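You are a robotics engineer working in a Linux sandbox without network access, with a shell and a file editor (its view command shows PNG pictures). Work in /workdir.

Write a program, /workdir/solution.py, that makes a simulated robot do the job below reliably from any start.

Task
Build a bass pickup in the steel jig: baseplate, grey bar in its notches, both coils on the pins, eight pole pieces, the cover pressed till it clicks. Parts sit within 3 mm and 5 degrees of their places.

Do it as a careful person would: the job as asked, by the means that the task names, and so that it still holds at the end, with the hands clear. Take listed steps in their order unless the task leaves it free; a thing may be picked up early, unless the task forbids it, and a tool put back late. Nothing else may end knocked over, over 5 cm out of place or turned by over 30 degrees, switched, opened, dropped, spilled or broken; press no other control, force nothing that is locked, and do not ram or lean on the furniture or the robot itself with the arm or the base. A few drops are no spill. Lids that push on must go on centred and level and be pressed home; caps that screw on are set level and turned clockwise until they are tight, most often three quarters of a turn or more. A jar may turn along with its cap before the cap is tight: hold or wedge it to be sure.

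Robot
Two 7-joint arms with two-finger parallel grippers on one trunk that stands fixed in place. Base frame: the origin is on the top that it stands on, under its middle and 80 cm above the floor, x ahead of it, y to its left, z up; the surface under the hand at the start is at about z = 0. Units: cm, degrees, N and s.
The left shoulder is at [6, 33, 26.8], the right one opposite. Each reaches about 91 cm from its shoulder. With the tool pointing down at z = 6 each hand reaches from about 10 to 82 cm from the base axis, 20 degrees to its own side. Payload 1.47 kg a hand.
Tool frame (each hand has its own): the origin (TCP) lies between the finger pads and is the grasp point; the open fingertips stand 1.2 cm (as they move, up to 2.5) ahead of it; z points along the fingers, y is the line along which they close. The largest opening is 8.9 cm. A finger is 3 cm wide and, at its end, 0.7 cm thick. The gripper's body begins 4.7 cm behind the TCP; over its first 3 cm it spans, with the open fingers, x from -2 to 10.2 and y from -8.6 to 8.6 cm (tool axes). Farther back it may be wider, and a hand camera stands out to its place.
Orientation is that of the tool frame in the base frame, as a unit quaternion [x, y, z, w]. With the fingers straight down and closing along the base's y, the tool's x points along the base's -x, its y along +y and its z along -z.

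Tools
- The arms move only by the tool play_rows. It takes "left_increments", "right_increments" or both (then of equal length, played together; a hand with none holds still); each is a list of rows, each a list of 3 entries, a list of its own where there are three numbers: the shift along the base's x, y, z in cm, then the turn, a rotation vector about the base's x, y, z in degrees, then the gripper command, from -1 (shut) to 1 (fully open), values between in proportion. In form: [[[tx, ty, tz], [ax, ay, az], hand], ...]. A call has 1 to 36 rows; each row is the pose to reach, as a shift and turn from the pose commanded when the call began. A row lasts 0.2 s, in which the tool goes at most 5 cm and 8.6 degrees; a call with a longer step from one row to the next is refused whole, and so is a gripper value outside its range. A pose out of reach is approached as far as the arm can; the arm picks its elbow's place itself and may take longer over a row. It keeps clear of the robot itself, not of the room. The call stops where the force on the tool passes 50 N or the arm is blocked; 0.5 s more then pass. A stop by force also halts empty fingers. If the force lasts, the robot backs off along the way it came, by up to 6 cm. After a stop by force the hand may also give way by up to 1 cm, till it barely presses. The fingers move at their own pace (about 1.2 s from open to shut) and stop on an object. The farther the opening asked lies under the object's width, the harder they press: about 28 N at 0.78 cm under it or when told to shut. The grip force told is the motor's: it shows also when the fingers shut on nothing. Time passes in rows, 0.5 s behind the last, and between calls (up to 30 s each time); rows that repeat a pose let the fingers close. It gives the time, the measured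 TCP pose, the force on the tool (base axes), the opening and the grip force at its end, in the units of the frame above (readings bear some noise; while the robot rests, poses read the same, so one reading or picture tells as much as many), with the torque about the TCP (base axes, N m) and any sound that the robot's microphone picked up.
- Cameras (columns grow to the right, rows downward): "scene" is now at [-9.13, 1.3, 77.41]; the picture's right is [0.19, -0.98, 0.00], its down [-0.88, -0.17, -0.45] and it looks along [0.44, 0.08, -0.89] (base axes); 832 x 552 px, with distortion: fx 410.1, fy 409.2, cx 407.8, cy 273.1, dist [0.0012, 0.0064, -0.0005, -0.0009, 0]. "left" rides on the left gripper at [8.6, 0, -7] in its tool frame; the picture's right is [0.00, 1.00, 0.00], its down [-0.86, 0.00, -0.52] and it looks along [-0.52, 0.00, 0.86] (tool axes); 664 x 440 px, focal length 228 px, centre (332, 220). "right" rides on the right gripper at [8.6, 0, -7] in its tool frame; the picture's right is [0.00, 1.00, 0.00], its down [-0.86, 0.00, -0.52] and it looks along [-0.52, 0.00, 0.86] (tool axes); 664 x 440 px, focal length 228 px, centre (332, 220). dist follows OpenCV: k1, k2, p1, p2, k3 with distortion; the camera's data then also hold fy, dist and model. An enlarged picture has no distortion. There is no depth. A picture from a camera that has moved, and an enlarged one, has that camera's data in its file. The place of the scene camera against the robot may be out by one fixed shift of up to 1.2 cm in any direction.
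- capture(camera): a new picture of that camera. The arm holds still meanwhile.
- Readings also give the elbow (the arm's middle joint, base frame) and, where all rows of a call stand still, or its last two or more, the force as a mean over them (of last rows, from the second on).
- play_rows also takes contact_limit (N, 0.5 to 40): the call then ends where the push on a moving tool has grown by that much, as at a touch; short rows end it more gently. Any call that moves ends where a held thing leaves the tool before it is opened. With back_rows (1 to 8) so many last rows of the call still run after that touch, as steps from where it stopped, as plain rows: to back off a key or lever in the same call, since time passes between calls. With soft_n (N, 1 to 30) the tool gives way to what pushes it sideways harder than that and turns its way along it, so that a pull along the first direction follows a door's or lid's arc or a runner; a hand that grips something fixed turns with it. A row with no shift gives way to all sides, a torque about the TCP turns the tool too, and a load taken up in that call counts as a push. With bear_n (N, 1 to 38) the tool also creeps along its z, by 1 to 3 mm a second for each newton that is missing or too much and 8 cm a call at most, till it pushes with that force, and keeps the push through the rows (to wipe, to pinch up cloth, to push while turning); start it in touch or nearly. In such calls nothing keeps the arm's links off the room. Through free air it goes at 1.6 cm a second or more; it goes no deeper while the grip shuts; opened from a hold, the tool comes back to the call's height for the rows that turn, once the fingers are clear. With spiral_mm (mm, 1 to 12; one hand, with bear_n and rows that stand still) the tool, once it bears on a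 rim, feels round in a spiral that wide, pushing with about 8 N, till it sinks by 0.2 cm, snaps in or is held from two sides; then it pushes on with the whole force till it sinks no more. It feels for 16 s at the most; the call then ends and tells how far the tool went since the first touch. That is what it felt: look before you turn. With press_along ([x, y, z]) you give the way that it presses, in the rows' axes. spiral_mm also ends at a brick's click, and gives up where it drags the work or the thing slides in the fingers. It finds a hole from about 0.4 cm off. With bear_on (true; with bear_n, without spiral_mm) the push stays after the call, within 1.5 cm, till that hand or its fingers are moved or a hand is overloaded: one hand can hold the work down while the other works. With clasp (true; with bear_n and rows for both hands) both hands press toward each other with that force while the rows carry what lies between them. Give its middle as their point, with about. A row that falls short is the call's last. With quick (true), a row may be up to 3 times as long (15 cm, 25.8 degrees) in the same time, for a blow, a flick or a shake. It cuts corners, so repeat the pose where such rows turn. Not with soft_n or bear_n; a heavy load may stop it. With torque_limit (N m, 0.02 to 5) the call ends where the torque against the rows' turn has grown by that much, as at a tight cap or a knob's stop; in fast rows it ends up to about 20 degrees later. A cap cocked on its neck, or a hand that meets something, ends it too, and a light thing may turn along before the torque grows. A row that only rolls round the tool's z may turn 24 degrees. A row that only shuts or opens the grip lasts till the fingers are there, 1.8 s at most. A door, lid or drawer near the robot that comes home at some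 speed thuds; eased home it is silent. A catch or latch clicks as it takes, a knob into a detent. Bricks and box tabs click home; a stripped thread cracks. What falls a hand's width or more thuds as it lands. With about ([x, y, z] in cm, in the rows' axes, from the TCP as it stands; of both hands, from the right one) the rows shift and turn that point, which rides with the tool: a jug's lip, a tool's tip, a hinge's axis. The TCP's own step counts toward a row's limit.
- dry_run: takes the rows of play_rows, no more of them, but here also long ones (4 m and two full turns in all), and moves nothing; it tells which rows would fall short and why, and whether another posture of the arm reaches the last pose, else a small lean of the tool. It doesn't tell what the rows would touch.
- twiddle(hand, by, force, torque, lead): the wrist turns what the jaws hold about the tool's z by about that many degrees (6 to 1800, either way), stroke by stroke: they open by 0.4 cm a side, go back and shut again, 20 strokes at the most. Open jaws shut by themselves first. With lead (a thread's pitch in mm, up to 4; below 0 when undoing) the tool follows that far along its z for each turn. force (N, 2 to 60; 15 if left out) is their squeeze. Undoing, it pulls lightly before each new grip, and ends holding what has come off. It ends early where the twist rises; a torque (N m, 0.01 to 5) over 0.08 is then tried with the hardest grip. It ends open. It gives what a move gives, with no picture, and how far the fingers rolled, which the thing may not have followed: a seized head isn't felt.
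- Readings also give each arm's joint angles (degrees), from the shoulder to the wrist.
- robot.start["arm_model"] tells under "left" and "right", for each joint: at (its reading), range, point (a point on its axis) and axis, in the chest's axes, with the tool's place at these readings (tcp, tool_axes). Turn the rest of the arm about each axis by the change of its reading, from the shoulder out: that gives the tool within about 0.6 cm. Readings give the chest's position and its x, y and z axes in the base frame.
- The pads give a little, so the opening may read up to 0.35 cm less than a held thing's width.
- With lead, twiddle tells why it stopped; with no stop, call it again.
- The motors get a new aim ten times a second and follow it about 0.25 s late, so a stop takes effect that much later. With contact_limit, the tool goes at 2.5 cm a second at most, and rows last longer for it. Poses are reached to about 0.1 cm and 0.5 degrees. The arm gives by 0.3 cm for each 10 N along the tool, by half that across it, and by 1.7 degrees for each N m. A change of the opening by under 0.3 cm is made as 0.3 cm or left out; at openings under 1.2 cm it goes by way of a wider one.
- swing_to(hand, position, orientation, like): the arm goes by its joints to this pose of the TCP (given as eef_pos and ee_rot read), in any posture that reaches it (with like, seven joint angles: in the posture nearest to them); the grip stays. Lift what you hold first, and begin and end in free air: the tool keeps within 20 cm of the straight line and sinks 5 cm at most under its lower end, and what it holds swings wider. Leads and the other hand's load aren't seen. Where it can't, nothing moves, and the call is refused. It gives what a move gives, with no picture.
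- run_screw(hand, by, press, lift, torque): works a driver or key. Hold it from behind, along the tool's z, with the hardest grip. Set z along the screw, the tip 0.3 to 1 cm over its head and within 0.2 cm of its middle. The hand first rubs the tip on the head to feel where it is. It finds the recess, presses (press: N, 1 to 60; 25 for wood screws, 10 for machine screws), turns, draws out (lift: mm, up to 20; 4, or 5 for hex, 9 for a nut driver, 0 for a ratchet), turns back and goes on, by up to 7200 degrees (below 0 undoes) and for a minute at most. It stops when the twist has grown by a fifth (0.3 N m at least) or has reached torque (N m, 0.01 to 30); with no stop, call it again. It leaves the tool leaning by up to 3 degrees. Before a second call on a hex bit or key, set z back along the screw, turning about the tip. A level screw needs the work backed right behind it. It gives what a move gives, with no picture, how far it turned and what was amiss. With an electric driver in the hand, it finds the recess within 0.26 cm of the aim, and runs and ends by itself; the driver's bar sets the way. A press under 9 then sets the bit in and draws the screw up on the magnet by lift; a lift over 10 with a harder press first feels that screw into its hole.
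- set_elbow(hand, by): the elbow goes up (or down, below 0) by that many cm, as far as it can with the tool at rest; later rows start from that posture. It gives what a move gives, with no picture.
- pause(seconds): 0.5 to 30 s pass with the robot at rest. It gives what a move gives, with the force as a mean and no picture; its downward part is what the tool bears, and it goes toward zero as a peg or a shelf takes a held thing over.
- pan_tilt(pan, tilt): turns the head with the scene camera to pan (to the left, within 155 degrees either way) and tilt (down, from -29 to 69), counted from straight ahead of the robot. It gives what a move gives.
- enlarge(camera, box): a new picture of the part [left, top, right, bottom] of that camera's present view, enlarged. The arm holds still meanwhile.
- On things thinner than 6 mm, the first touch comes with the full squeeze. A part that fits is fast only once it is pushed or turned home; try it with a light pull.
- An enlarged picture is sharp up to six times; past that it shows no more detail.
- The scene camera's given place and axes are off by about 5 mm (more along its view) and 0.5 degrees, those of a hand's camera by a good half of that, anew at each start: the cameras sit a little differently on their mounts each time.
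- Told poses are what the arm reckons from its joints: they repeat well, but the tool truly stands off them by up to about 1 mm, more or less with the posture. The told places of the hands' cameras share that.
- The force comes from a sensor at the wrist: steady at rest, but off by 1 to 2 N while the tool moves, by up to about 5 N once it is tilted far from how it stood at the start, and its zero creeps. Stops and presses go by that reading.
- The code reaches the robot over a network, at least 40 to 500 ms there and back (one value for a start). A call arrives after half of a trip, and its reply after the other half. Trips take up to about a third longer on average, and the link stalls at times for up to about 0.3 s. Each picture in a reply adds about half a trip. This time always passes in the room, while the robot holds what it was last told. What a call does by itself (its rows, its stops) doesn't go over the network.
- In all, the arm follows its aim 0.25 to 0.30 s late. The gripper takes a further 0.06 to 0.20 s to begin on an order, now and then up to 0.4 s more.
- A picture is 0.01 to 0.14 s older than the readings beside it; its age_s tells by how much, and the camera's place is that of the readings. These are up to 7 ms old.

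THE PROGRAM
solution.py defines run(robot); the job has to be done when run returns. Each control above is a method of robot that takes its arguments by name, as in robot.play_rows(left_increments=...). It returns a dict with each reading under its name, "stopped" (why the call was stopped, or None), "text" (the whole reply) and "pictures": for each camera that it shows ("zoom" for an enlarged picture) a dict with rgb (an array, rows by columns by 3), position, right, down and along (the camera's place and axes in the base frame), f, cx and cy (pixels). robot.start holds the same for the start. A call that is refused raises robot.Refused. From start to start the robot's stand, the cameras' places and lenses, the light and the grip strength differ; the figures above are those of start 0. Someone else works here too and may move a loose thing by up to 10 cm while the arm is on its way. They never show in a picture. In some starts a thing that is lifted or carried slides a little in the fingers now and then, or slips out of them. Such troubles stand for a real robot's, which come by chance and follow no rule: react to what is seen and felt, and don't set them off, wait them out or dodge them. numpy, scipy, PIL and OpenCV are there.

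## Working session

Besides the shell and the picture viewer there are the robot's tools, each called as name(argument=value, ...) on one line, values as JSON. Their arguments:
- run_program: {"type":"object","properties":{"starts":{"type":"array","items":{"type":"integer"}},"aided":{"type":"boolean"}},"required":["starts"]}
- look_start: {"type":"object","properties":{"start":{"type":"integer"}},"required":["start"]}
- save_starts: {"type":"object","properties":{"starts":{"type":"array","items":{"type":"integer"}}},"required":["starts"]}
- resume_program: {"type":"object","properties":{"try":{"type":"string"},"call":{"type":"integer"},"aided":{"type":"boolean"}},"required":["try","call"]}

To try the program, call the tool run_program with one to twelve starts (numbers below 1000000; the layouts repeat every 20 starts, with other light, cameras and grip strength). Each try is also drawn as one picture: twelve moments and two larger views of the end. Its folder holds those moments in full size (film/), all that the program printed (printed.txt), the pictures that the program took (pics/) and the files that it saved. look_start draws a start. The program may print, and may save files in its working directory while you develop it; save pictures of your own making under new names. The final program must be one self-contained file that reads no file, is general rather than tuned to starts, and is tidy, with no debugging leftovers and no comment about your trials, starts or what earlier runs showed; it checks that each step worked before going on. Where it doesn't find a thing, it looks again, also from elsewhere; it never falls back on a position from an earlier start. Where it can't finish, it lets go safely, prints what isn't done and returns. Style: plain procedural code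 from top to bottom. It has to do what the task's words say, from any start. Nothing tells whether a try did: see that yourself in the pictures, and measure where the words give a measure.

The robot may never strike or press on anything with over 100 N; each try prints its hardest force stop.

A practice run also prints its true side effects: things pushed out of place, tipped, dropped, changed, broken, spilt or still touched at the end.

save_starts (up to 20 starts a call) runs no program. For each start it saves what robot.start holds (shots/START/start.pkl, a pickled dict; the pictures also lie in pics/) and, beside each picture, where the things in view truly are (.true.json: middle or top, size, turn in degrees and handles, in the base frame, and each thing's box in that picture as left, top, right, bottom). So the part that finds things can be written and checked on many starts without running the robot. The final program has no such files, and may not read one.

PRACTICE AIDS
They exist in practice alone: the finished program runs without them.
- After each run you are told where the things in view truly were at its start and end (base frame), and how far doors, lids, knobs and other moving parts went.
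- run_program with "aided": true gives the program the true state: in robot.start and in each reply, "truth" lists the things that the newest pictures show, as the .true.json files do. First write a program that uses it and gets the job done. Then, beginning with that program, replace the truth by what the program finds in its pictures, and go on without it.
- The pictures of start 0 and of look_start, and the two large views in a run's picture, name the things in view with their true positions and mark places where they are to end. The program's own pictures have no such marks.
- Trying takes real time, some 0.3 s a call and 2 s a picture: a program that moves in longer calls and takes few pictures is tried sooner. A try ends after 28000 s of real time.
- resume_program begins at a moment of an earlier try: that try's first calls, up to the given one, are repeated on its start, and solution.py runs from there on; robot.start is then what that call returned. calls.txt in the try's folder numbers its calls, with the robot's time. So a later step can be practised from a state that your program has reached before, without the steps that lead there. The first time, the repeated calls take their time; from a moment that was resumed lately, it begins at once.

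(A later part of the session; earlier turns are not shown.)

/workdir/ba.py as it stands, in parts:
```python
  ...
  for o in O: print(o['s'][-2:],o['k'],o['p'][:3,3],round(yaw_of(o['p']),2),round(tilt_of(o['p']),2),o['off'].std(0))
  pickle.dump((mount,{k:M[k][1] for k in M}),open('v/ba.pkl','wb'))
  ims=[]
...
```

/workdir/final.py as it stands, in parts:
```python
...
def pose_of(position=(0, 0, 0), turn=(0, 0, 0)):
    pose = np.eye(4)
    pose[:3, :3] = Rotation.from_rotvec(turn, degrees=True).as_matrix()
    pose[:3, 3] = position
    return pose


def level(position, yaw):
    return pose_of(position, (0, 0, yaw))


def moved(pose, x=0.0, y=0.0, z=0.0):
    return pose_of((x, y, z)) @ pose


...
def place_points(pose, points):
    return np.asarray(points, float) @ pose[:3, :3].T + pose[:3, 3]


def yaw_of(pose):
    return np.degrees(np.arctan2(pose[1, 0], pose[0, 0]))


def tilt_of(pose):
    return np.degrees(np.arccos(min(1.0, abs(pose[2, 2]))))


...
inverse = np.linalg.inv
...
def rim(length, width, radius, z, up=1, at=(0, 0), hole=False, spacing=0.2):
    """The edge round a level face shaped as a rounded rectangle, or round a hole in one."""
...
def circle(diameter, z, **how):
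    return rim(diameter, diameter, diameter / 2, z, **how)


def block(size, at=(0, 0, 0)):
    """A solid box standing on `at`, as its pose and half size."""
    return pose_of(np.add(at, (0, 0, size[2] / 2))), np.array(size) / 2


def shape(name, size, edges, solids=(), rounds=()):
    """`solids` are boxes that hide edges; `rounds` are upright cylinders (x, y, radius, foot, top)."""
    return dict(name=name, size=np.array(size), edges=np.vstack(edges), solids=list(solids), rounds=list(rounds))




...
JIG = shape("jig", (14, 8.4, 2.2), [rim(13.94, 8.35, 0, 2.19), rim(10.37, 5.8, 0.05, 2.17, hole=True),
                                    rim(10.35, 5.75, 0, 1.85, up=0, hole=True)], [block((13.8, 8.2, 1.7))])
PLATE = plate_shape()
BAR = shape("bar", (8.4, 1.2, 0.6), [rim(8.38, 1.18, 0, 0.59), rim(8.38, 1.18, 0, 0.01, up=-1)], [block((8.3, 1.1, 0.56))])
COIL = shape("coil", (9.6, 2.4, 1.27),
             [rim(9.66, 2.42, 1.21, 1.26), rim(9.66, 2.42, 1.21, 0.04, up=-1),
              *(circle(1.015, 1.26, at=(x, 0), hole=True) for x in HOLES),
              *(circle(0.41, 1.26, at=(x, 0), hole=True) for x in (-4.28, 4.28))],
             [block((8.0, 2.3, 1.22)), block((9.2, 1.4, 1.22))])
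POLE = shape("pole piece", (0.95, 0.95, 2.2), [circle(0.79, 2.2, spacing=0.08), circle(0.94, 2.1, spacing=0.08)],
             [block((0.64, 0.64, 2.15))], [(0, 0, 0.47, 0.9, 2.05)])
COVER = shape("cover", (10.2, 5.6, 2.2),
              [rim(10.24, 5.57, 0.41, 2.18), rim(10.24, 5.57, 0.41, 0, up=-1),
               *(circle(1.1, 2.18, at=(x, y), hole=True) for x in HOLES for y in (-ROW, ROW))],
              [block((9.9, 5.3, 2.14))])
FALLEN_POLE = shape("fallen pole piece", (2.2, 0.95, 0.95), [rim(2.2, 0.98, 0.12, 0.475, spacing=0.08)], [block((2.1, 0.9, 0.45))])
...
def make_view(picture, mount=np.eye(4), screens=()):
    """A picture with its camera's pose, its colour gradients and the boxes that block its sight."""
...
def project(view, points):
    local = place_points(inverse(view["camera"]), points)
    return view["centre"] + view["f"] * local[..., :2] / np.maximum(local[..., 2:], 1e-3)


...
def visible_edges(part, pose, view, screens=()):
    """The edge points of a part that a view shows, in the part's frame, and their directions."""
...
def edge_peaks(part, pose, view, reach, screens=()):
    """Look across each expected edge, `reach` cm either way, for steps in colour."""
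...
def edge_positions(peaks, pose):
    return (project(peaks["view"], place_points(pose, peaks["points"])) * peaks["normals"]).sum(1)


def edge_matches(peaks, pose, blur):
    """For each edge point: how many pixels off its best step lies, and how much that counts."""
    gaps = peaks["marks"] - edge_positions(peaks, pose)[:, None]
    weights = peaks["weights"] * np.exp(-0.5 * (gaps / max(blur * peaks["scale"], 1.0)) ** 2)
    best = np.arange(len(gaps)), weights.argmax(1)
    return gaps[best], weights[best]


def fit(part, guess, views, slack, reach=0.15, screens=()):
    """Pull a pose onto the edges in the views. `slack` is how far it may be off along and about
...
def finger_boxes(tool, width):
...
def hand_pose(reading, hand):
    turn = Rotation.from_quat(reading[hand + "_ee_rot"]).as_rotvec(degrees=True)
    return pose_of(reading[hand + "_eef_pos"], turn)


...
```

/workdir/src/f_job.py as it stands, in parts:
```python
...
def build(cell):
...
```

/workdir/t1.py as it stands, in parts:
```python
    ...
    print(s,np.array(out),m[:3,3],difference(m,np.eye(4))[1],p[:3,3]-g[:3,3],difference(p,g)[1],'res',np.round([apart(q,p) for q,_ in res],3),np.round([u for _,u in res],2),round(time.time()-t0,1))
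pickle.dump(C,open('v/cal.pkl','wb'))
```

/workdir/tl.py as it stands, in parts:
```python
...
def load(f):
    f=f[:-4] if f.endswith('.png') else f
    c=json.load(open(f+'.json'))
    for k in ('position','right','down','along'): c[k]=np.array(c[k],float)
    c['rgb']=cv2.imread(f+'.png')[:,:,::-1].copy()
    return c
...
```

```bash
cd /workdir && grep -v '   \. ' runs/018_start4/log.txt | grep -v PIC | sed -n '24,200p' | sed -E 's/<[a-z_]+//; s/ +/ /g' | cut -c1-120
```

```text
62 CHOSE baseplate (34.77 31.47 1.61 y90.2 t0.0)
76 best look_at baseplate 0.76 (34.76 31.50 1.62 y90.3 t0.0) d [-0. 0.03 0. ] [ 0. -0. 0.1]
80 best look_at baseplate 0.75 (34.71 31.57 1.61 y90.3 t0.0) d [-0.05 0.08 -0.01] [-0. -0. 0.]
87 fit measure_grip baseplate 0.68 (28.22 8.37 5.13 y90.6 t0.3) d [-0. -0.02 0.06] [0. 0.2 0.2]
87 best measure_grip baseplate 0.69 (28.21 8.37 5.09 y90.5 t0.7) d [-0.02 -0.02 0.01] [ 0.7 -0.1 0.1]
92 LOWER baseplate True hops 0 height 0.34 off [0.01 0.03]
97 fit inspect jig 0.84 (28.24 8.39 1.63 y90.3 t0.0) d [ 0.01 -0.06 0.02] [ 0. 0. -0.1]
97 fit inspect baseplate 0.80 (28.27 8.38 3.49 y90.5 t0.6) d [ 0.03 -0.01 0.07] [-0.4 -0.4 0.2]
97 CHOSE bar (20.83 31.44 2.24 y90.3 t0.0)
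106 best look_at bar 0.80 (20.84 31.43 2.24 y-89.4 t0.0) d [ 0.01 -0.01 0. ] [ 0. -0. 0.3]
109 best look_at bar 0.84 (20.86 31.42 2.24 y-89.9 t0.0) d [ 0.02 -0.01 0. ] [ 0. 0. -0.5]
122 CHOSE bar (34.77 31.43 1.61 y-89.7 t0.0)
129 best look_at bar 0.74 (34.77 31.52 1.62 y90.6 t0.0) d [0. 0.09 0. ] [ 0. -0. 0.2]
133 best look_at bar 0.86 (34.76 31.50 1.62 y90.6 t0.0) d [-0.01 -0.02 0. ] [ 0. -0. 0.1]
139 fit measure_grip bar 0.78 (28.27 8.37 5.67 y90.3 t0.3) d [-0.02 0.07 0.04] [ 0.5 -0. -0.2]
150 LOWER bar True hops 2 height 0.06 off [0. 0.11]
155 fit inspect jig 0.88 (28.24 8.41 1.63 y90.3 t0.0) d [0.01 0.02 0.01] [ 0. -0. -0.]
155 fit inspect baseplate 0.77 (28.28 8.41 3.43 y90.3 t0.0) d [0. 0.02 0.01] [-0. -0. -0.2]
155 fit inspect bar 0.82 (28.32 8.41 3.87 y90.6 t0.3) d [ 0.04 -0. 0.07] [-0.1 -0.2 0.3]
155 CHOSE coil (31.82 20.95 1.61 y0.3 t0.0)
159 best look_at coil 0.92 (31.70 20.96 1.62 y-179.8 t0.0) d [-0.12 0.01 0. ] [-0. 0. -0.1]
163 best look_at coil 0.86 (31.72 20.91 1.63 y-179.8 t0.0) d [ 0.03 -0.05 0.01] [-0. 0. 0.]
170 fit measure_grip coil 0.88 (29.58 8.32 6.55 y90.7 t0.3) d [-0.01 0.04 0.05] [ 0.1 -0.1 0.4]
175 LOWER coil 1 True hops 0 height 0.14 off [0. 0.05]
180 fit inspect jig 0.87 (28.25 8.39 1.62 y90.3 t0.0) d [ 0.01 -0.02 0.01] [ 0. -0. 0.]
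180 fit inspect baseplate 0.75 (28.29 8.38 3.42 y90.2 t0.0) d [ 0. -0.02 0. ] [-0. -0. -0.1]
180 fit inspect bar 0.74 (28.32 8.37 3.81 y90.5 t0.0) d [-0.02 -0.01 0. ] [-0. -0. -0.1]
180 fit inspect coil 0.90 (29.57 8.36 4.49 y90.3 t0.2) d [ 0.03 -0.02 0.13] [ 0.2 -0.2 0.1]
180 CHOSE coil (26.77 31.45 1.61 y90.2 t0.0)
182 best look_at coil 0.90 (26.75 31.50 1.62 y90.3 t0.0) d [-0.01 0.05 0. ] [ 0. -0. 0.]
186 best look_at coil 0.80 (26.75 31.46 1.62 y90.2 t0.0) d [-0.01 -0.04 -0. ] [-0. -0. -0.]
193 fit measure_grip coil 0.89 (27.04 8.33 6.54 y90.1 t0.3) d [-0.01 0.09 0.06] [0.3 0. 0.2]
242 LOWER coil 2 False hops 16 height 0.94 off [ 0.14 -0.05]
244 fit measure_grip coil 0.86 (27.03 8.21 6.54 y89.8 t0.6) d [-0.01 -0.04 0.05] [-0.2 0. 0. ]
295 LOWER coil 2 False hops 16 height 0.95 off [ 0.14 -0.12]
309 CHOSE coil (34.78 31.45 1.61 y90.0 t0.0)
320 best look_at coil 0.92 (34.82 31.41 1.62 y90.1 t0.0) d [ 0.04 -0.04 0. ] [0. 0. 0.1]
323 best look_at coil 0.83 (34.79 31.42 1.62 y90.1 t0.0) d [-0.03 0.02 0.01] [ 0. 0. -0.]
330 fit measure_grip coil 0.90 (27.02 8.32 6.59 y90.3 t0.2) d [-0.01 0.04 0.09] [0.2 0. 0.2]
340 LOWER coil 2 True hops 2 height 0.58 off [-0. 0.12]
346 fit inspect jig 0.87 (28.33 8.40 1.62 y90.3 t0.0) d [0.07 0.01 0.01] [ 0. -0. -0.]
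346 fit inspect baseplate 0.74 (28.34 8.43 3.42 y90.1 t0.0) d [-0.02 0.04 0. ] [ 0. -0. -0.1]
346 fit inspect bar 0.22 (28.35 8.42 3.82 y90.5 t0.0) d [-0.05 0.02 0. ] [-0. -0. -0.2]
346 fit inspect coil 0.83 (29.63 8.47 4.40 y89.9 t0.0) d [-0.02 0.1 0.03] [ 0. 0. -0.4]
346 fit inspect coil 0.94 (27.11 8.42 4.48 y89.9 t1.0) d [ 0.02 -0. 0.12] [-0.1 -1. -0.2]
346 CHOSE pole piece (24.92 -4.10 1.61 y90.0 t0.0)
348 best look_at pole piece 0.95 (25.01 -4.03 1.61 y90.0 t0.0) d [0.09 0.07 0. ] [ 0. -0. -0.]
352 best look_at pole piece 0.92 (25.00 -4.03 1.62 y90.0 t0.0) d [-0. -0.01 0. ] [0. 0. 0.]
358 fit measure_grip pole piece 0.78 (29.64 5.72 6.93 y90.0 t0.2) d [-0. 0.09 0.01] [ 0.4 0.1 -0. ]
364 LOWER pole piece 1 True hops 0 height 0.60 off [0.01 0.01]
369 fit inspect jig 0.85 (28.33 8.37 1.62 y90.2 t0.0) d [ 0.01 -0.03 0.01] [ 0. -0. -0.]
369 fit inspect baseplate 0.70 (28.36 8.35 3.42 y90.1 t0.0) d [ 0.01 -0.04 0. ] [ 0. -0. 0.]
369 fit inspect bar 0.14 (28.36 8.38 3.83 y90.4 t0.0) d [-0.05 0.01 0. ] [-0. -0. -0.2]
369 fit inspect coil 0.66 (29.61 8.37 4.38 y90.2 t0.0) d [-0.02 -0.06 0. ] [ 0. -0. 0.4]
369 fit inspect coil 0.74 (27.09 8.37 4.39 y90.5 t0.0) d [-0.03 -0.02 0.02] [-0. -0. 0.6]
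369 fit inspect pole piece 0.86 (29.63 5.46 3.89 y90.2 t0.1) d [ 0. -0.06 0.09] [ 0.1 -0. -0. ]
369 fit inspect pole piece 0.51 (27.10 5.49 3.82 y90.5 t0.1) d [-0.01 -0.04 0.01] [ 0.1 -0. -0. ]
369 fit inspect pole piece 0.60 (29.63 7.37 3.80 y90.2 t0.2) d [ 0.02 -0.05 -0. ] [ 0.2 0. -0. ]
369 fit inspect pole piece 0.58 (27.08 7.37 3.75 y90.5 t0.2) d [-0.01 -0.05 -0.05] [ 0.2 -0. 0. ]
369 fit inspect pole piece 0.62 (29.62 9.29 3.77 y90.2 t0.1) d [ 0.01 -0.04 -0.04] [ 0.1 -0. -0. ]
369 fit inspect pole piece 0.63 (27.09 9.28 3.74 y90.5 t0.2) d [ 0.01 -0.05 -0.07] [ 0.2 0. -0. ]
369 fit inspect pole piece 0.74 (29.62 11.18 3.73 y90.2 t0.2) d [ 0.02 -0.04 -0.07] [ 0.2 0. -0. ]
369 fit inspect pole piece 0.74 (27.09 11.18 3.73 y90.5 t0.2) d [ 0.03 -0.04 -0.08] [ 0.2 0.1 -0. ]
369 CHOSE pole piece (20.72 -4.10 1.61 y90.0 t0.0)
372 best look_at pole piece 0.94 (20.79 -4.04 1.61 y90.0 t0.0) d [0.07 0.06 0. ] [ 0. -0. -0.]
376 best look_at pole piece 0.96 (20.79 -4.05 1.62 y90.0 t0.0) d [-0. -0.01 0. ] [ 0. 0. -0.]
381 fit measure_grip pole piece 0.76 (27.17 5.55 6.88 y90.7 t0.7) d [-0. 0.1 0.02] [ 0.5 -0.2 0. ]
393 LOWER pole piece 2 True hops 2 height 0.65 off [0.04 0.09]
398 fit inspect jig 0.82 (28.34 8.39 1.62 y90.4 t0.0) d [0.01 0.02 0.01] [-0. -0. 0.1]
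398 fit inspect baseplate 0.69 (28.38 8.40 3.42 y90.3 t0.0) d [0.01 0.02 0. ] [-0. -0. 0.1]
398 fit inspect bar 0.13 (28.44 8.39 3.84 y90.8 t0.0) d [ 0.02 -0. -0. ] [0. 0. 0.1]
398 fit inspect coil 0.69 (29.64 8.36 4.37 y90.3 t0.0) d [ 0.02 -0.04 0. ] [ 0. -0. -0.]
398 fit inspect coil 0.67 (27.13 8.36 4.38 y90.3 t0.0) d [ 0.03 -0.03 0.01] [ 0. -0. -0.3]
398 fit inspect pole piece 0.75 (29.67 5.48 3.87 y90.3 t0.1) d [ 0.01 -0.03 0.07] [ 0.1 0. -0. ]
398 fit inspect pole piece 0.81 (27.17 5.48 3.85 y90.3 t0.2) d [ 0.02 -0.03 0.05] [0.1 0.1 0. ]
398 fit inspect pole piece 0.57 (29.63 7.37 3.73 y90.3 t0.1) d [-0.01 -0.04 -0.08] [ 0.1 -0. 0. ]
398 fit inspect pole piece 0.61 (27.14 7.37 3.73 y90.3 t0.1) d [ 0.01 -0.04 -0.07] [ 0.1 0. -0. ]
398 fit inspect pole piece 0.60 (29.65 9.27 3.76 y90.3 t0.1) d [ 0.02 -0.04 -0.04] [0.1 0. 0. ]
398 fit inspect pole piece 0.64 (27.16 9.28 3.74 y90.3 t0.1) d [ 0.04 -0.03 -0.06] [ 0.1 0.1 -0. ]
398 fit inspect pole piece 0.71 (29.64 11.19 3.72 y90.3 t0.1) d [ 0.02 -0.02 -0.09] [ 0.1 0. -0. ]
398 fit inspect pole piece 0.67 (27.15 11.17 3.72 y90.3 t0.2) d [ 0.04 -0.04 -0.08] [ 0.2 0.1 -0. ]
398 CHOSE pole piece (24.94 -8.28 1.61 y90.0 t0.0)
401 best look_at pole piece 0.98 (25.01 -8.26 1.61 y90.0 t0.0) d [0.07 0.02 0. ] [ 0. -0. -0.]
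405 best look_at pole piece 0.98 (24.99 -8.24 1.62 y90.0 t0.0) d [-0.02 0.02 0. ] [0. 0. 0.]
411 fit measure_grip pole piece 0.83 (29.56 7.36 6.91 y90.2 t0.8) d [-0.01 0.1 0.01] [ 0.9 -0.1 -0. ]
426 LOWER pole piece 3 True hops 3 height 0.61 off [-0.01 0.08]
430 fit inspect jig 0.85 (28.34 8.36 1.62 y90.3 t0.0) d [ 0. -0.03 0.01] [ 0. -0. -0.1]
430 fit inspect baseplate 0.62 (28.37 8.35 3.42 y90.3 t0.0) d [-0.01 -0.01 -0. ] [-0. -0. 0.1]
430 fit inspect bar 0.16 (28.44 8.35 3.84 y90.7 t0.0) d [ 0.02 -0.01 -0. ] [0. 0. 0.1]
430 fit inspect coil 0.86 (29.67 8.36 4.40 y90.2 t0.0) d [0.04 0.03 0.02] [ 0. 0. -0.1]
430 fit inspect coil 0.88 (27.16 8.36 4.39 y90.3 t0.0) d [0.03 0.03 0.02] [ 0. -0. 0.]
430 fit inspect pole piece 0.81 (29.66 5.46 3.84 y90.2 t0.1) d [-0.02 -0.06 0.04] [ 0.1 -0.1 -0. ]
430 fit inspect pole piece 0.87 (27.17 5.48 3.82 y90.3 t0.1) d [-0.01 -0.03 0.01] [ 0.1 0. -0. ]
430 fit inspect pole piece 0.84 (29.67 7.38 3.84 y90.2 t0.1) d [-0.01 -0.04 0.04] [ 0.1 -0. -0. ]
430 fit inspect pole piece 0.59 (27.15 7.36 3.73 y90.3 t0.2) d [-0.02 -0.05 -0.07] [ 0.2 -0.1 0. ]
430 fit inspect pole piece 0.65 (29.66 9.29 3.72 y90.2 t0.1) d [-0.01 -0.03 -0.08] [ 0.1 -0. -0. ]
430 fit inspect pole piece 0.67 (27.14 9.28 3.70 y90.3 t0.1) d [-0.01 -0.03 -0.1 ] [ 0.1 -0. 0. ]
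430 fit inspect pole piece 0.71 (29.64 11.17 3.72 y90.2 t0.2) d [-0.02 -0.04 -0.08] [ 0.2 -0.1 0. ]
430 fit inspect pole piece 0.68 (27.15 11.17 3.73 y90.3 t0.2) d [ 0.01 -0.04 -0.08] [ 0.2 0. -0. ]
430 CHOSE pole piece (20.71 -8.28 1.61 y90.0 t0.0)
434 best look_at pole piece 0.97 (20.79 -8.27 1.61 y90.0 t0.0) d [0.08 0. 0. ] [ 0. -0. -0.]
437 best look_at pole piece 0.98 (20.79 -8.24 1.62 y90.0 t0.0) d [0. 0.03 0. ] [ 0. 0. -0.]
443 fit measure_grip pole piece 0.80 (27.22 7.47 6.90 y90.5 t0.4) d [-0. 0.11 0.02] [ 0.5 -0. 0. ]
458 LOWER pole piece 4 True hops 3 height 0.61 off [-0.04 0.08]
464 fit inspect jig 0.85 (28.36 8.36 1.62 y90.3 t0.0) d [0.02 0. 0.01] [ 0. -0. -0.]
464 fit inspect baseplate 0.69 (28.38 8.33 3.42 y90.3 t0.0) d [-0.01 -0.02 -0. ] [ 0. -0. -0.]
464 fit inspect bar 0.16 (28.42 8.34 3.85 y90.6 t0.0) d [-0.02 -0.02 0. ] [-0. -0. -0.1]
464 fit inspect coil 0.87 (29.69 8.36 4.40 y90.3 t0.0) d [-0.01 -0. 0.02] [0. 0. 0.1]
464 fit inspect coil 0.86 (27.13 8.34 4.39 y90.3 t0.0) d [-0.05 -0.02 0.02] [ 0. -0. -0.1]
464 fit inspect pole piece 0.82 (29.68 5.46 3.83 y90.3 t0.1) d [-0.02 -0.05 0.02] [ 0.1 -0.1 -0. ]
464 fit inspect pole piece 0.87 (27.16 5.47 3.81 y90.3 t0.1) d [ 0.02 -0.02 0.01] [ 0. 0.1 -0. ]
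464 fit inspect pole piece 0.84 (29.68 7.37 3.83 y90.3 t0.1) d [-0.01 -0.04 0.03] [ 0.1 -0. -0. ]
464 fit inspect pole piece 0.90 (27.15 7.35 3.82 y90.3 t0.1) d [ 0.01 -0.03 0.02] [ 0.1 0.1 -0. ]
464 fit inspect pole piece 0.64 (29.68 9.28 3.72 y90.3 t0.1) d [-0. -0.03 -0.08] [ 0.1 -0. -0. ]
464 fit inspect pole piece 0.64 (27.10 9.26 3.68 y90.3 t0.1) d [-0.03 -0.03 -0.12] [ 0.1 -0.1 -0. ]
464 fit inspect pole piece 0.74 (29.65 11.17 3.71 y90.3 t0.2) d [-0.02 -0.04 -0.09] [ 0.2 -0.1 -0. ]
464 fit inspect pole piece 0.71 (27.11 11.17 3.68 y90.3 t0.2) d [-0.01 -0.02 -0.12] [ 0.2 -0. -0. ]
464 CHOSE cover (33.02 -5.04 1.61 y0.3 t0.0)
468 best look_at cover 0.94 (33.15 -5.10 1.62 y-179.7 t0.0) d [ 0.13 -0.06 0.01] [ 0. 0. -0.]
473 best look_at cover 0.92 (33.12 -5.13 1.64 y-179.7 t0.0) d [-0.03 -0.03 0.01] [0. 0. 0.]
480 fit measure_grip cover 0.87 (28.29 8.36 6.92 y90.3 t0.5) d [-0.02 0.06 0.01] [0.1 0.1 0.1]
487 LOWER cover True hops 0 height 0.21 off [0.01 0. ]
495 fit inspect jig 0.80 (28.41 8.31 1.62 y90.4 t0.0) d [ 0.05 -0.06 0.01] [ 0. -0. 0.1]
495 fit inspect cover 0.87 (28.45 8.30 3.86 y90.4 t0.2) d [0.01 0.02 0.05] [ 0. -0.2 0. ]
```

```bash
cd /workdir && cat > dv.py <<'EOF'
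import glob,pickle,os,sys,time
for f in ('a_head','b_shapes','c_vision','d_arm','e_find','f_job'): exec(open(f'/workdir/src/{f}.py').read())
PARTS={p['name']:p for p in (JIG,PLATE,BAR,COIL,POLE,COVER,FALLEN_POLE)}
def rundir(s): return sorted(glob.glob(f'/workdir/runs/01[45]_start{s}'))[-1]
def recs(d,tag):
    d=rundir(d) if isinstance(d,int) else '/workdir/runs/'+d
    return [pickle.load(open(f,'rb')) for f in sorted(glob.glob(f'{d}/z*_{tag}.pkl'))]
def tool(r):
    T=pose_of(r['pos']); T[:3,:3]=Rotation.from_quat(r['rot']).as_matrix(); return T
def vw(r,mount=np.eye(4)): return make_view(r['pic'],mount,finger_boxes(tool(r),r['width']))
def tr(r,name,near=None):
    T=r['truth']; T=T['things'] if isinstance(T,dict) else T
    c=[t for t in T if t['name'].endswith(name)]
    if near is None: near=np.array(r['pos'])-[0,0,2]
    return min(c,key=lambda t:np.linalg.norm(np.array(t['centre'])[:len(near)]-near)) if c else None
def rdir(run): return sorted(glob.glob(f'/workdir/runs/*{run}'))[-1]
def P(run,n):
    r=pickle.load(open(f'{rdir(run)}/p{n:03d}.pkl','rb')); r['pic']['rgb']=cv2.imdecode(r['pic']['rgb'],1); r['n']=n
    r['v']=make_view(r['pic'],r['mount'],finger_boxes(r['tool'],r['width']))
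    r['built']={k:(PARTS[a],b) for k,(a,b) in r['built'].items()}
    for k in('loose','ignored'): r[k]=[(PARTS[a],b) for a,b in r[k]]
    r['cell']=SimpleNamespace(**{k:r[k] for k in('built','loose','ignored','bench','grey','tool')},held=PARTS.get(r['held']))
    return r
def pics(run,who=''):
    return [int(l.split()[2]) for l in open(rdir(run)+'/log.txt') if ' PIC ' in l and who in l]
def draw(view,items,scale=1):
    im=cv2.resize(view['rgb'].astype(np.uint8)[:,:,::-1],None,fx=scale,fy=scale,interpolation=cv2.INTER_CUBIC).copy()
    for it in items:
        part,pose=it[:2]
        P,_=visible_edges(part,pose,view,it[2] if len(it)>2 else ())
        if len(P):
          for u in (project(view,place_points(pose,P))+.5)*scale-.5: cv2.circle(im,(int(round(u[0]*16)),int(round(u[1]*16))),12,(0,255,0),-1,cv2.LINE_AA,4)
    return im
def sheet(ims,cols,out='/workdir/v/a.png',sc=1):
    ims=[cv2.resize(i,(int(664*sc),int(440*sc)),interpolation=cv2.INTER_AREA) for i in ims]
    while len(ims)%cols: ims.append(np.zeros_like(ims[0]))
    cv2.imwrite(out,np.vstack([np.hstack(ims[i:i+cols]) for i in range(0,len(ims),cols)]))
def ps(T): return '(%.2f %.2f %.2f y%.1f t%.1f)' % (*T[:3, 3], yaw_of(T), tilt_of(T))
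np.set_printoptions(precision=3,suppress=True,linewidth=160)
EOF
cat > sh.py <<'EOF'
from dv import *
run,cols,sc=sys.argv[1],int(sys.argv[2]),float(sys.argv[3]); ims=[]
for n in sys.argv[4:]:
    rr,_,k=n.rpartition(':'); r=P(rr or run,int(k)); im=draw(r['v'],[]); cv2.putText(im,n+' '+r['who'],(5,20),0,.7,(0,0,255),2); ims.append(im)
sheet(ims,cols,sc=sc)
EOF
grep -E "PIC" runs/018_start4/log.txt | sed -n '44,58p' | awk '{printf "%s:%s ",$3,$4}'; python sh.py 018_start4 2 1 50 51 52 53;  grep -A14 "PIC 50" runs/018_start4/log.txt | cut -c1-150;
```

```text
44:look_at<pick 45:look_at<pick 46:put_in<build 47:inspect<build 48:inspect<build 49:look_at<pick 50:look_at<pick 51:put_in<build 52:inspect<build 53:inspect<build 54:look_at<pick 55:look_at<pick 56:put_in<build 57:inspect<build 58:inspect<build 405 PIC 50 look_at<pick
405   best look_at<pick pole piece 0.98 (24.99 -8.24 1.62 y90.0 t0.0) d [-0.02  0.02  0.  ] [0. 0. 0.]
406    . set_fingers<pick  (24.97 -8.22 5.42 y90.2 t0.3) w 0.96 F [0.1, 0.1, 0.1]   [38, 16, 27, 132, -12, 35, -16]
408    . carry<put_in  (24.99 -8.16 10.79 y90.2 t0.2) w 0.96 F [-0.2, 0.0, 0.0]   [35, 8, 30, 130, -6, 43, -20]
411    . carry<put_in  (29.55 7.36 10.70 y90.2 t0.3) w 0.96 F [-0.1, 0.0, 0.1]   [27, -12, 20, 151, 7, 41, -48]
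411 PIC 51 put_in<build
411   fit measure_grip<put_in pole piece 0.83 (29.56 7.36 6.91 y90.2 t0.8) d [-0.01  0.1   0.01] [ 0.9 -0.1 -0. ]
412    . lower_into<lower_into  (29.71 7.50 9.61 y90.3 t0.5) w 0.96 F [0.0, 0.0, 0.0]   [27, -11, 20, 152, 6, 38, -48]
414    . lower_into<lower_into  (29.64 7.36 9.50 y90.3 t1.0) w 0.96 F [0.0, 0.3, 0.7] 7 force on the tool changed   [27, -11, 20, 152, 7, 37, -48]
417    . lower_into<lower_into  (29.71 7.46 9.45 y90.3 t1.0) w 0.96 F [-0.4, 0.3, 0.4] 12 force on the tool changed  [27, -11, 20, 153, 7, 37, -48]
420    . lower_into<lower_into  (29.71 7.45 9.45 y90.3 t1.0) w 0.96 F [-0.1, 0.5, 0.4] 11 force on the tool changed  [27, -11, 20, 152, 7, 37, -48]
426    . lower_into<lower_into  (29.65 7.45 8.20 y90.2 t0.5) w 0.96 F [0.1, 0.0, 0.4] 25 force on the tool changed  [27, -8, 21, 153, 6, 35, -47]
426 LOWER pole piece 3 True hops 3 height 0.61 off [-0.01  0.08]
427    . set_fingers<let_go  (29.65 7.45 8.22 y90.3 t0.5) w 1.8 F [0.2, -0.1, 0.7]   [27, -8, 21, 153, 6, 35, -47]
428    . let_go<put_in  (29.62 7.44 11.62 y90.2 t0.5) w 1.8 F [0.1, 0.3, 0.2]   [28, -14, 20, 151, 8, 42, -48]
```

View /workdir/v/a.png

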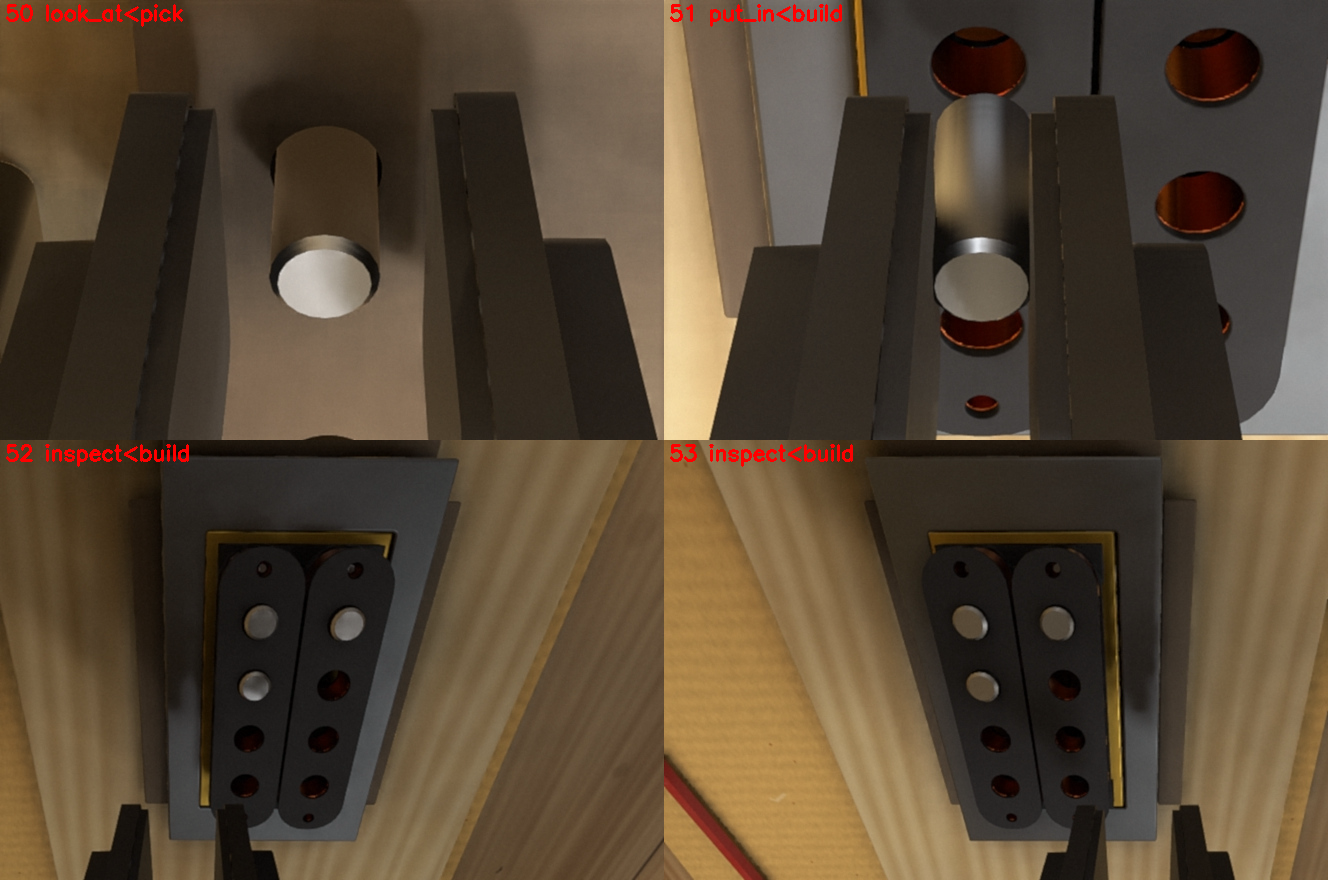

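```bash
cd /workdir && cat > t5.py <<'EOF'
from dv import *
for s in (4,5,6):
    st=pickle.load(open(f'shots/{s}/start.pkl','rb'))
    S=inverse(hand_pose(st,'left'))@make_view(st['pictures']['left'])['told']
    print(s,'start',S[:3,3],Rotation.from_matrix(S[:3,:3]).as_rotvec(degrees=True),st['left_ee_rot'],st['pictures']['left']['position'],st['pictures']['left']['along'],st['pictures']['left']['f'])
    for tag in ('calib','pole_pre','pole_grip','pole_over','coil_grip'):
        A=[]
        for r in recs(s,tag):
            S=inverse(tool(r))@make_view(r['pic'])['told']; A.append([*S[:3,3],*Rotation.from_matrix(S[:3,:3]).as_rotvec(degrees=True)])
        print('   ',tag,np.mean(A,0),np.std(A,0))
EOF
python t5.py
```

```text
4 start [ 8.59 -0.01 -7.  ] [-24.444 -24.46   87.537] [0.0, 1.0, 0.0, 0.0] [31.04 23.85 39.23] [ 0.518 -0.    -0.855] 228.0
    calib [  8.628   0.011  -6.995 -24.398 -24.36   87.576] [0.025 0.037 0.008 0.039 0.052 0.024]
    pole_pre [  8.645  -0.002  -6.975 -24.404 -24.451  87.596] [0.012 0.01  0.014 0.047 0.015 0.043]
    pole_grip [  8.66   -0.03   -7.008 -24.379 -24.45   87.58 ] [0.022 0.021 0.004 0.031 0.009 0.04 ]
    pole_over [  8.664  -0.006  -6.994 -24.389 -24.49   87.539] [0.009 0.017 0.013 0.057 0.077 0.053]
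    coil_grip [  8.66    0.001  -6.995 -24.397 -24.381  87.54 ] [0.    0.019 0.015 0.002 0.024 0.059]
5 start [ 8.6   0.02 -6.99] [-24.372 -24.486  87.49 ] [0.0, 1.0, 0.0, 0.0] [33.05 20.15 38.76] [ 0.518 -0.001 -0.856] 228.0
    calib [  8.634   0.003  -6.992 -24.441 -24.389  87.549] [0.031 0.024 0.013 0.096 0.052 0.086]
    pole_pre [  8.57   -0.013  -6.994 -24.295 -24.328  87.518] [0.032 0.022 0.018 0.056 0.028 0.039]
    pole_grip [  8.584  -0.005  -7.005 -24.293 -24.329  87.533] [0.01  0.019 0.006 0.053 0.024 0.05 ]
    pole_over [  8.604  -0.015  -7.    -24.374 -24.349  87.553] [0.026 0.025 0.014 0.076 0.041 0.038]
    coil_grip [  8.625  -0.015  -7.    -24.384 -24.307  87.505] [0.015 0.007 0.    0.01  0.017 0.009]
6 start [ 8.606  0.02  -7.017] [-24.367 -24.336  87.645] [0.0, 1.0, 0.0, 0.001] [37.79 43.   37.97] [ 0.518  0.    -0.856] 228.0
    calib [  8.617   0.019  -6.998 -24.402 -24.426  87.627] [0.024 0.024 0.011 0.055 0.114 0.112]
    pole_pre [  8.591   0.025  -7.001 -24.369 -24.346  87.643] [0.02  0.029 0.03  0.064 0.058 0.042]
    pole_grip [  8.607  -0.     -7.008 -24.466 -24.349  87.627] [0.019 0.018 0.007 0.042 0.04  0.059]
    pole_over [  8.61    0.005  -7.004 -24.435 -24.389  87.624] [0.018 0.018 0.018 0.057 0.06  0.063]
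    coil_grip [  8.603  -0.024  -7.01  -24.404 -24.432  87.602] [0.007 0.009 0.028 0.024 0.049 0.061]
```

```bash
cd /workdir && cat > t5.py <<'EOF'
from dv import *
ims=[]
for n,box in ((12,(0,0,664,440)),(14,(150,40,482,260)),(13,(0,0,664,440)),(15,(150,40,482,260))):
    r=P('018_start4',n); im=draw(r['v'],[]); ims.append(cv2.resize(im[box[1]:box[3],box[0]:box[2]],(664,440),interpolation=cv2.INTER_CUBIC))
sheet(ims,2)
EOF
python t5.py
```

```text
(no output)
```

View /workdir/v/a.png

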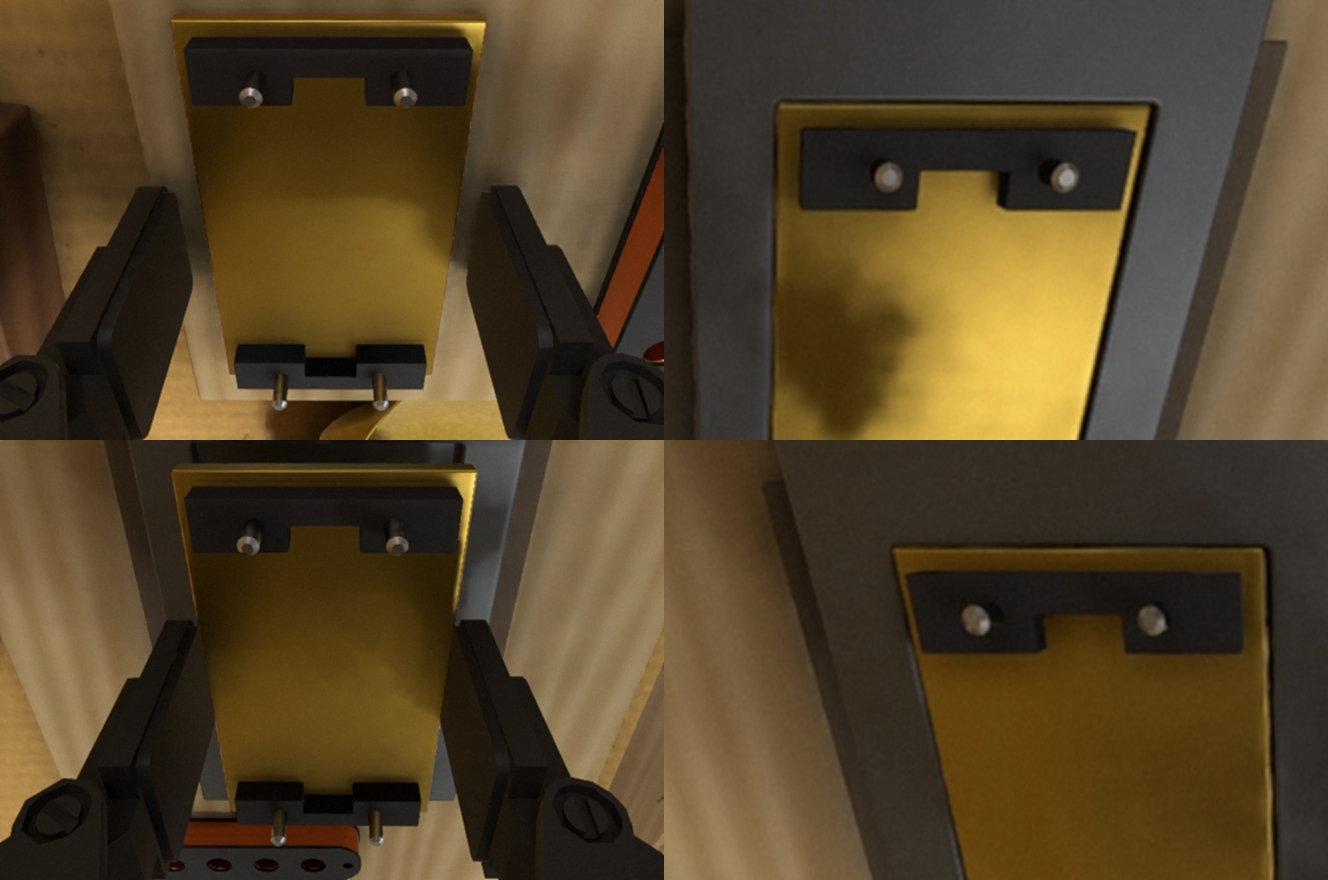

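```bash
cd /workdir && cat > t6.py <<'EOF'
from dv import *
from scipy.spatial import cKDTree
import ba
mount,PP=pickle.load(open('v/ba.pkl','rb')); cal=pickle.load(open('v/cal.pkl','rb'))
def plate(p):
    s=ba.plate(p); E=[s['edges']]+[circle(p['D'],p['P']-p['c2'],at=(a*p['x'],b*p['y']),spacing=.1) for a in(-1,1) for b in(-1,1)]
    S=s['solids']+[block((10.1,5.5,p['T']-.03))]+[block((.24,.24,p['P']-.03),(a*p['x'],b*p['y'],0)) for a in(-1,1) for b in(-1,1)]
    return shape('plate',(10.2,5.6,1.8),E,S)
def bar(p): return shape('bar',(8.4,1.2,.6),[rim(p['L'],p['W'],0,p['H']),rim(p['L'],p['W'],0,0,up=-1)],[block((8.3,1.1,.5))])
def adjust(build,par,O,zs=.02):
    keys=list(par); P0=dict(par)
    for it in range(6):
        part=build(par); tree=cKDTree(part['edges'][:,:3])
        D=[(build({**par,k:par[k]+1e-6})['edges'][:,:3]-part['edges'][:,:3])/1e-6 for k in keys]
        n=len(keys); N=n+6*len(O); A=np.zeros((N,N)); b=np.zeros(N); st=[]
        for i,(v,p,z) in enumerate(O):
            pk=edge_peaks(part,p,v,.12); g,w=edge_matches(pk,p,.06 if it<2 else .035 if it<4 else .025); now=edge_positions(pk,p); _,j=tree.query(pk['points'])
            J=[edge_positions({**pk,'points':pk['points']+1e-3*d[j]},p)-now for d in D]+[edge_positions(pk,p@pose_of(d[:3],d[3:]))-now for d in 1e-3*np.eye(6)]
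            J=np.array(J)/1e-3; I=[*range(n),*range(n+6*i,n+6*i+6)]; A[np.ix_(I,I)]+=(J*w)@J.T/2; b[I]+=J@(w*g)/2; st.append(np.minimum(w/.5,1).mean())
            for k,sg,cur in((0,1,0),(1,1,0),(2,zs,p[2,3]-z),(3,.01,0),(4,.01,0),(5,1,0)): A[n+6*i+k,n+6*i+k]+=1/sg**2; b[n+6*i+k]-=cur/sg**2
        for k,kk in enumerate(keys): A[k,k]+=1/.05**2; b[k]-=(par[kk]-P0[kk])/.05**2
        x=np.linalg.solve(A,b)
        for k,kk in enumerate(keys): par[kk]+=x[k]
        for i,o in enumerate(O): d=x[n+6*i:n+6*i+6]; o[1]=o[1]@pose_of(d[:3],d[3:])
    print({k:round(float(a),3) for k,a in par.items()},'sup',np.mean(st).round(3),'dz',np.mean([o[1][2,3]-o[2] for o in O]).round(3))
    return par
for T,B in((.3,.92),(.36,.98),(.4,1.02)):
    par=dict(L=10.2,W=5.6,T=T,a=3.75,b=4.95,w=2.5,n=.68,c=4.28,B=B,d=.21,P=1.8,x=4.3,y=1.25,D=.38,c2=.1); part=plate(par); O=[]
    for s in mount:
        for r in recs(s,'plate'):
            t=tr(r,'plate'); v=vw(r,mount[s]); O.append([v,fit(part,level((*t['centre'][:2],1.6),t['yaw']),[v],(.3,.3,.001,.001,.001,1),.15)[0],1.6])
    for s in (1,2,4,5,6,7,8):
        for r in recs(s,'plate_grip')+recs(s,'plate_pre'):
            t=tr(r,'plate'); v=vw(r,cal[s][0]); O.append([v,fit(part,level((*t['centre'][:2],1.65),t['yaw']),[v],(.3,.3,.001,.001,.001,1),.2)[0],1.65])
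    adjust(plate,par,O,.005)
pickle.dump(par,open('v/plate.pkl','wb'))
part=plate(par); sheet([draw(O[k][0],[(part,O[k][1])]) for k in (0,3,15,17)],2)
par=dict(L=8.4,W=1.2,H=.6); O=[]
for s in (1,2,4,5,6,8,9,10):
    for r in recs(s,'bar_pre')[-1:]+recs(s,'bar_grip')[-1:]:
        t=tr(r,'bar'); v=vw(r,cal[s][0]); O.append([v,fit(bar(par),level((*t['centre'][:2],1.65),t['yaw']),[v],(.3,.3,.001,.001,.001,1),.2)[0],1.65])
adjust(bar,par,O,.003)
EOF
python t6.py
```

```text
{'L': 10.205, 'W': 5.581, 'T': 0.4, 'a': 3.72, 'b': 4.955, 'w': 2.454, 'n': 0.667, 'c': 4.271, 'B': 0.982, 'd': 0.202, 'P': 1.826, 'x': 4.259, 'y': 1.256, 'D': 0.368, 'c2': 0.106} sup 0.812 dz 0.001
{'L': 10.215, 'W': 5.583, 'T': 0.397, 'a': 3.72, 'b': 4.957, 'w': 2.455, 'n': 0.667, 'c': 4.272, 'B': 0.98, 'd': 0.202, 'P': 1.824, 'x': 4.26, 'y': 1.256, 'D': 0.368, 'c2': 0.106} sup 0.812 dz 0.001
{'L': 10.216, 'W': 5.583, 'T': 0.394, 'a': 3.721, 'b': 4.956, 'w': 2.455, 'n': 0.667, 'c': 4.272, 'B': 0.98, 'd': 0.208, 'P': 1.823, 'x': 4.26, 'y': 1.256, 'D': 0.368, 'c2': 0.104} sup 0.806 dz 0.001
{'L': 8.409, 'W': 1.241, 'H': 0.562} sup 0.886 dz 0.0
```

View /workdir/v/a.png

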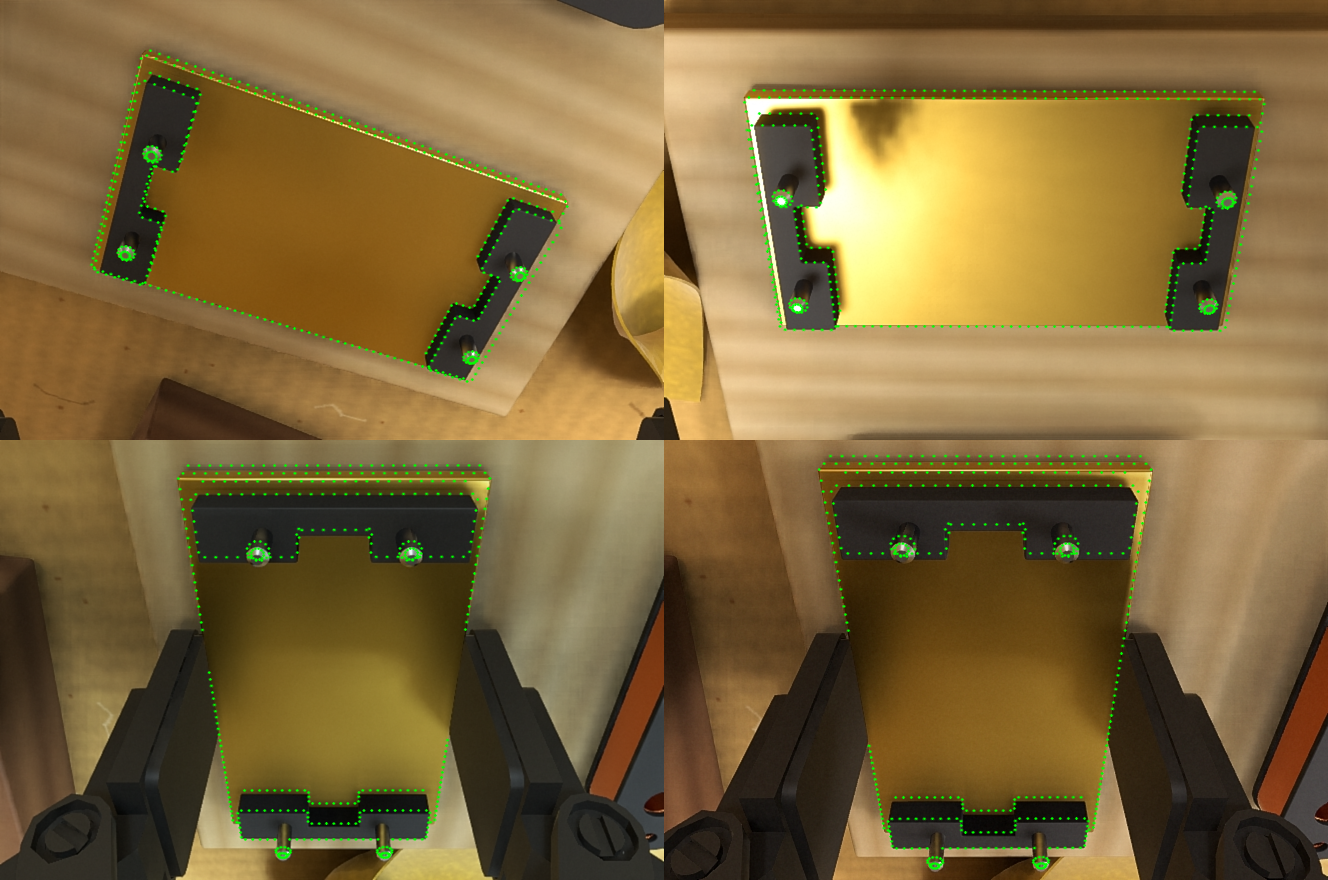

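```bash
cd /workdir && cat > t7.py <<'EOF'
from dv import *
exec(open('t6.py').read().split('def adjust')[0].split('from dv import *')[1])
par=pickle.load(open('v/plate.pkl','rb')); part=plate(par)
L=[(P('018_start4',12)['v'],level((34.73,31.5,1.61),90.3)),(P('018_start4',11)['v'],level((34.73,31.5,1.61),90.3))]
for s in (1,2):
    r=recs(s,'plate_grip')[0]; t=tr(r,'plate'); L.append((vw(r,cal[s][0]),level((*t['centre'][:2],1.65),90)))
ims=[]
for v,g in L:
    out=[]
    for dz in (-.2,-.1,0,.1):
        for dy in (-.2,-.1,0,.1,.2):
            p,s=fit(part,moved(g,0,dy,dz),[v],(.2,.2,.2,.05,.05,1),.1)
            s2=np.mean(edge_matches(edge_peaks(part,p,{**v,'faint':v['faint']*4},.05),p,.025)[1])
            out.append((s,s2,p))
    out.sort(key=lambda a:-a[1]); seen=[]
    for s,s2,p in out:
        if all(np.linalg.norm(p[:3,3]-q[:3,3])>.04 for q in seen): seen.append(p); print('  %.2f %.2f'%(s,s2),p[:3,3]-g[:3,3])
    print(v['faint']); ims.append(draw(v,[(part,out[0][2])]))
sheet(ims,2)
EOF
python t7.py
```

```text
  0.78 0.39 [-0.022 -0.041  0.032]
  0.69 0.32 [-0.019  0.115 -0.04 ]
  0.59 0.27 [-0.019 -0.143  0.009]
  0.59 0.27 [-0.024 -0.125  0.071]
  0.54 0.26 [-0.019 -0.19   0.023]
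  0.46 0.21 [-0.018 -0.31   0.015]
  0.44 0.19 [-0.023  0.267  0.036]
3.3782248
  0.82 0.41 [ 0.031 -0.039  0.038]
  0.65 0.31 [ 0.016  0.148 -0.162]
  0.61 0.29 [ 0.037 -0.186  0.02 ]
  0.61 0.29 [ 0.036 -0.15  -0.013]
  0.42 0.19 [0.033 0.199 0.019]
  0.42 0.19 [0.034 0.262 0.023]
3.5779164
  0.81 0.44 [0.022 0.093 0.021]
  0.65 0.33 [ 0.011  0.263 -0.079]
  0.65 0.32 [ 0.023 -0.031  0.079]
  0.56 0.29 [ 0.02  -0.081  0.024]
  0.58 0.29 [0.019 0.227 0.017]
  0.57 0.29 [ 0.021 -0.019 -0.002]
  0.54 0.25 [ 0.019 -0.153  0.054]
  0.42 0.21 [ 0.022 -0.274  0.023]
2.9540906
  0.81 0.41 [-0.033  0.116  0.05 ]
  0.67 0.32 [-0.018  0.301 -0.058]
  0.64 0.31 [-0.033  0.012  0.096]
  0.58 0.28 [-0.03   0.007  0.03 ]
  0.54 0.26 [-0.032 -0.054  0.051]
  0.55 0.23 [-0.032 -0.113  0.073]
  0.47 0.21 [-0.03  -0.261  0.033]
  0.44 0.20 [-0.033 -0.218  0.052]
  0.41 0.19 [-0.023 -0.21   0.011]
  0.45 0.19 [-0.032 -0.177  0.066]
  0.39 0.17 [ 0.003 -0.225 -0.065]
3.4886699
```

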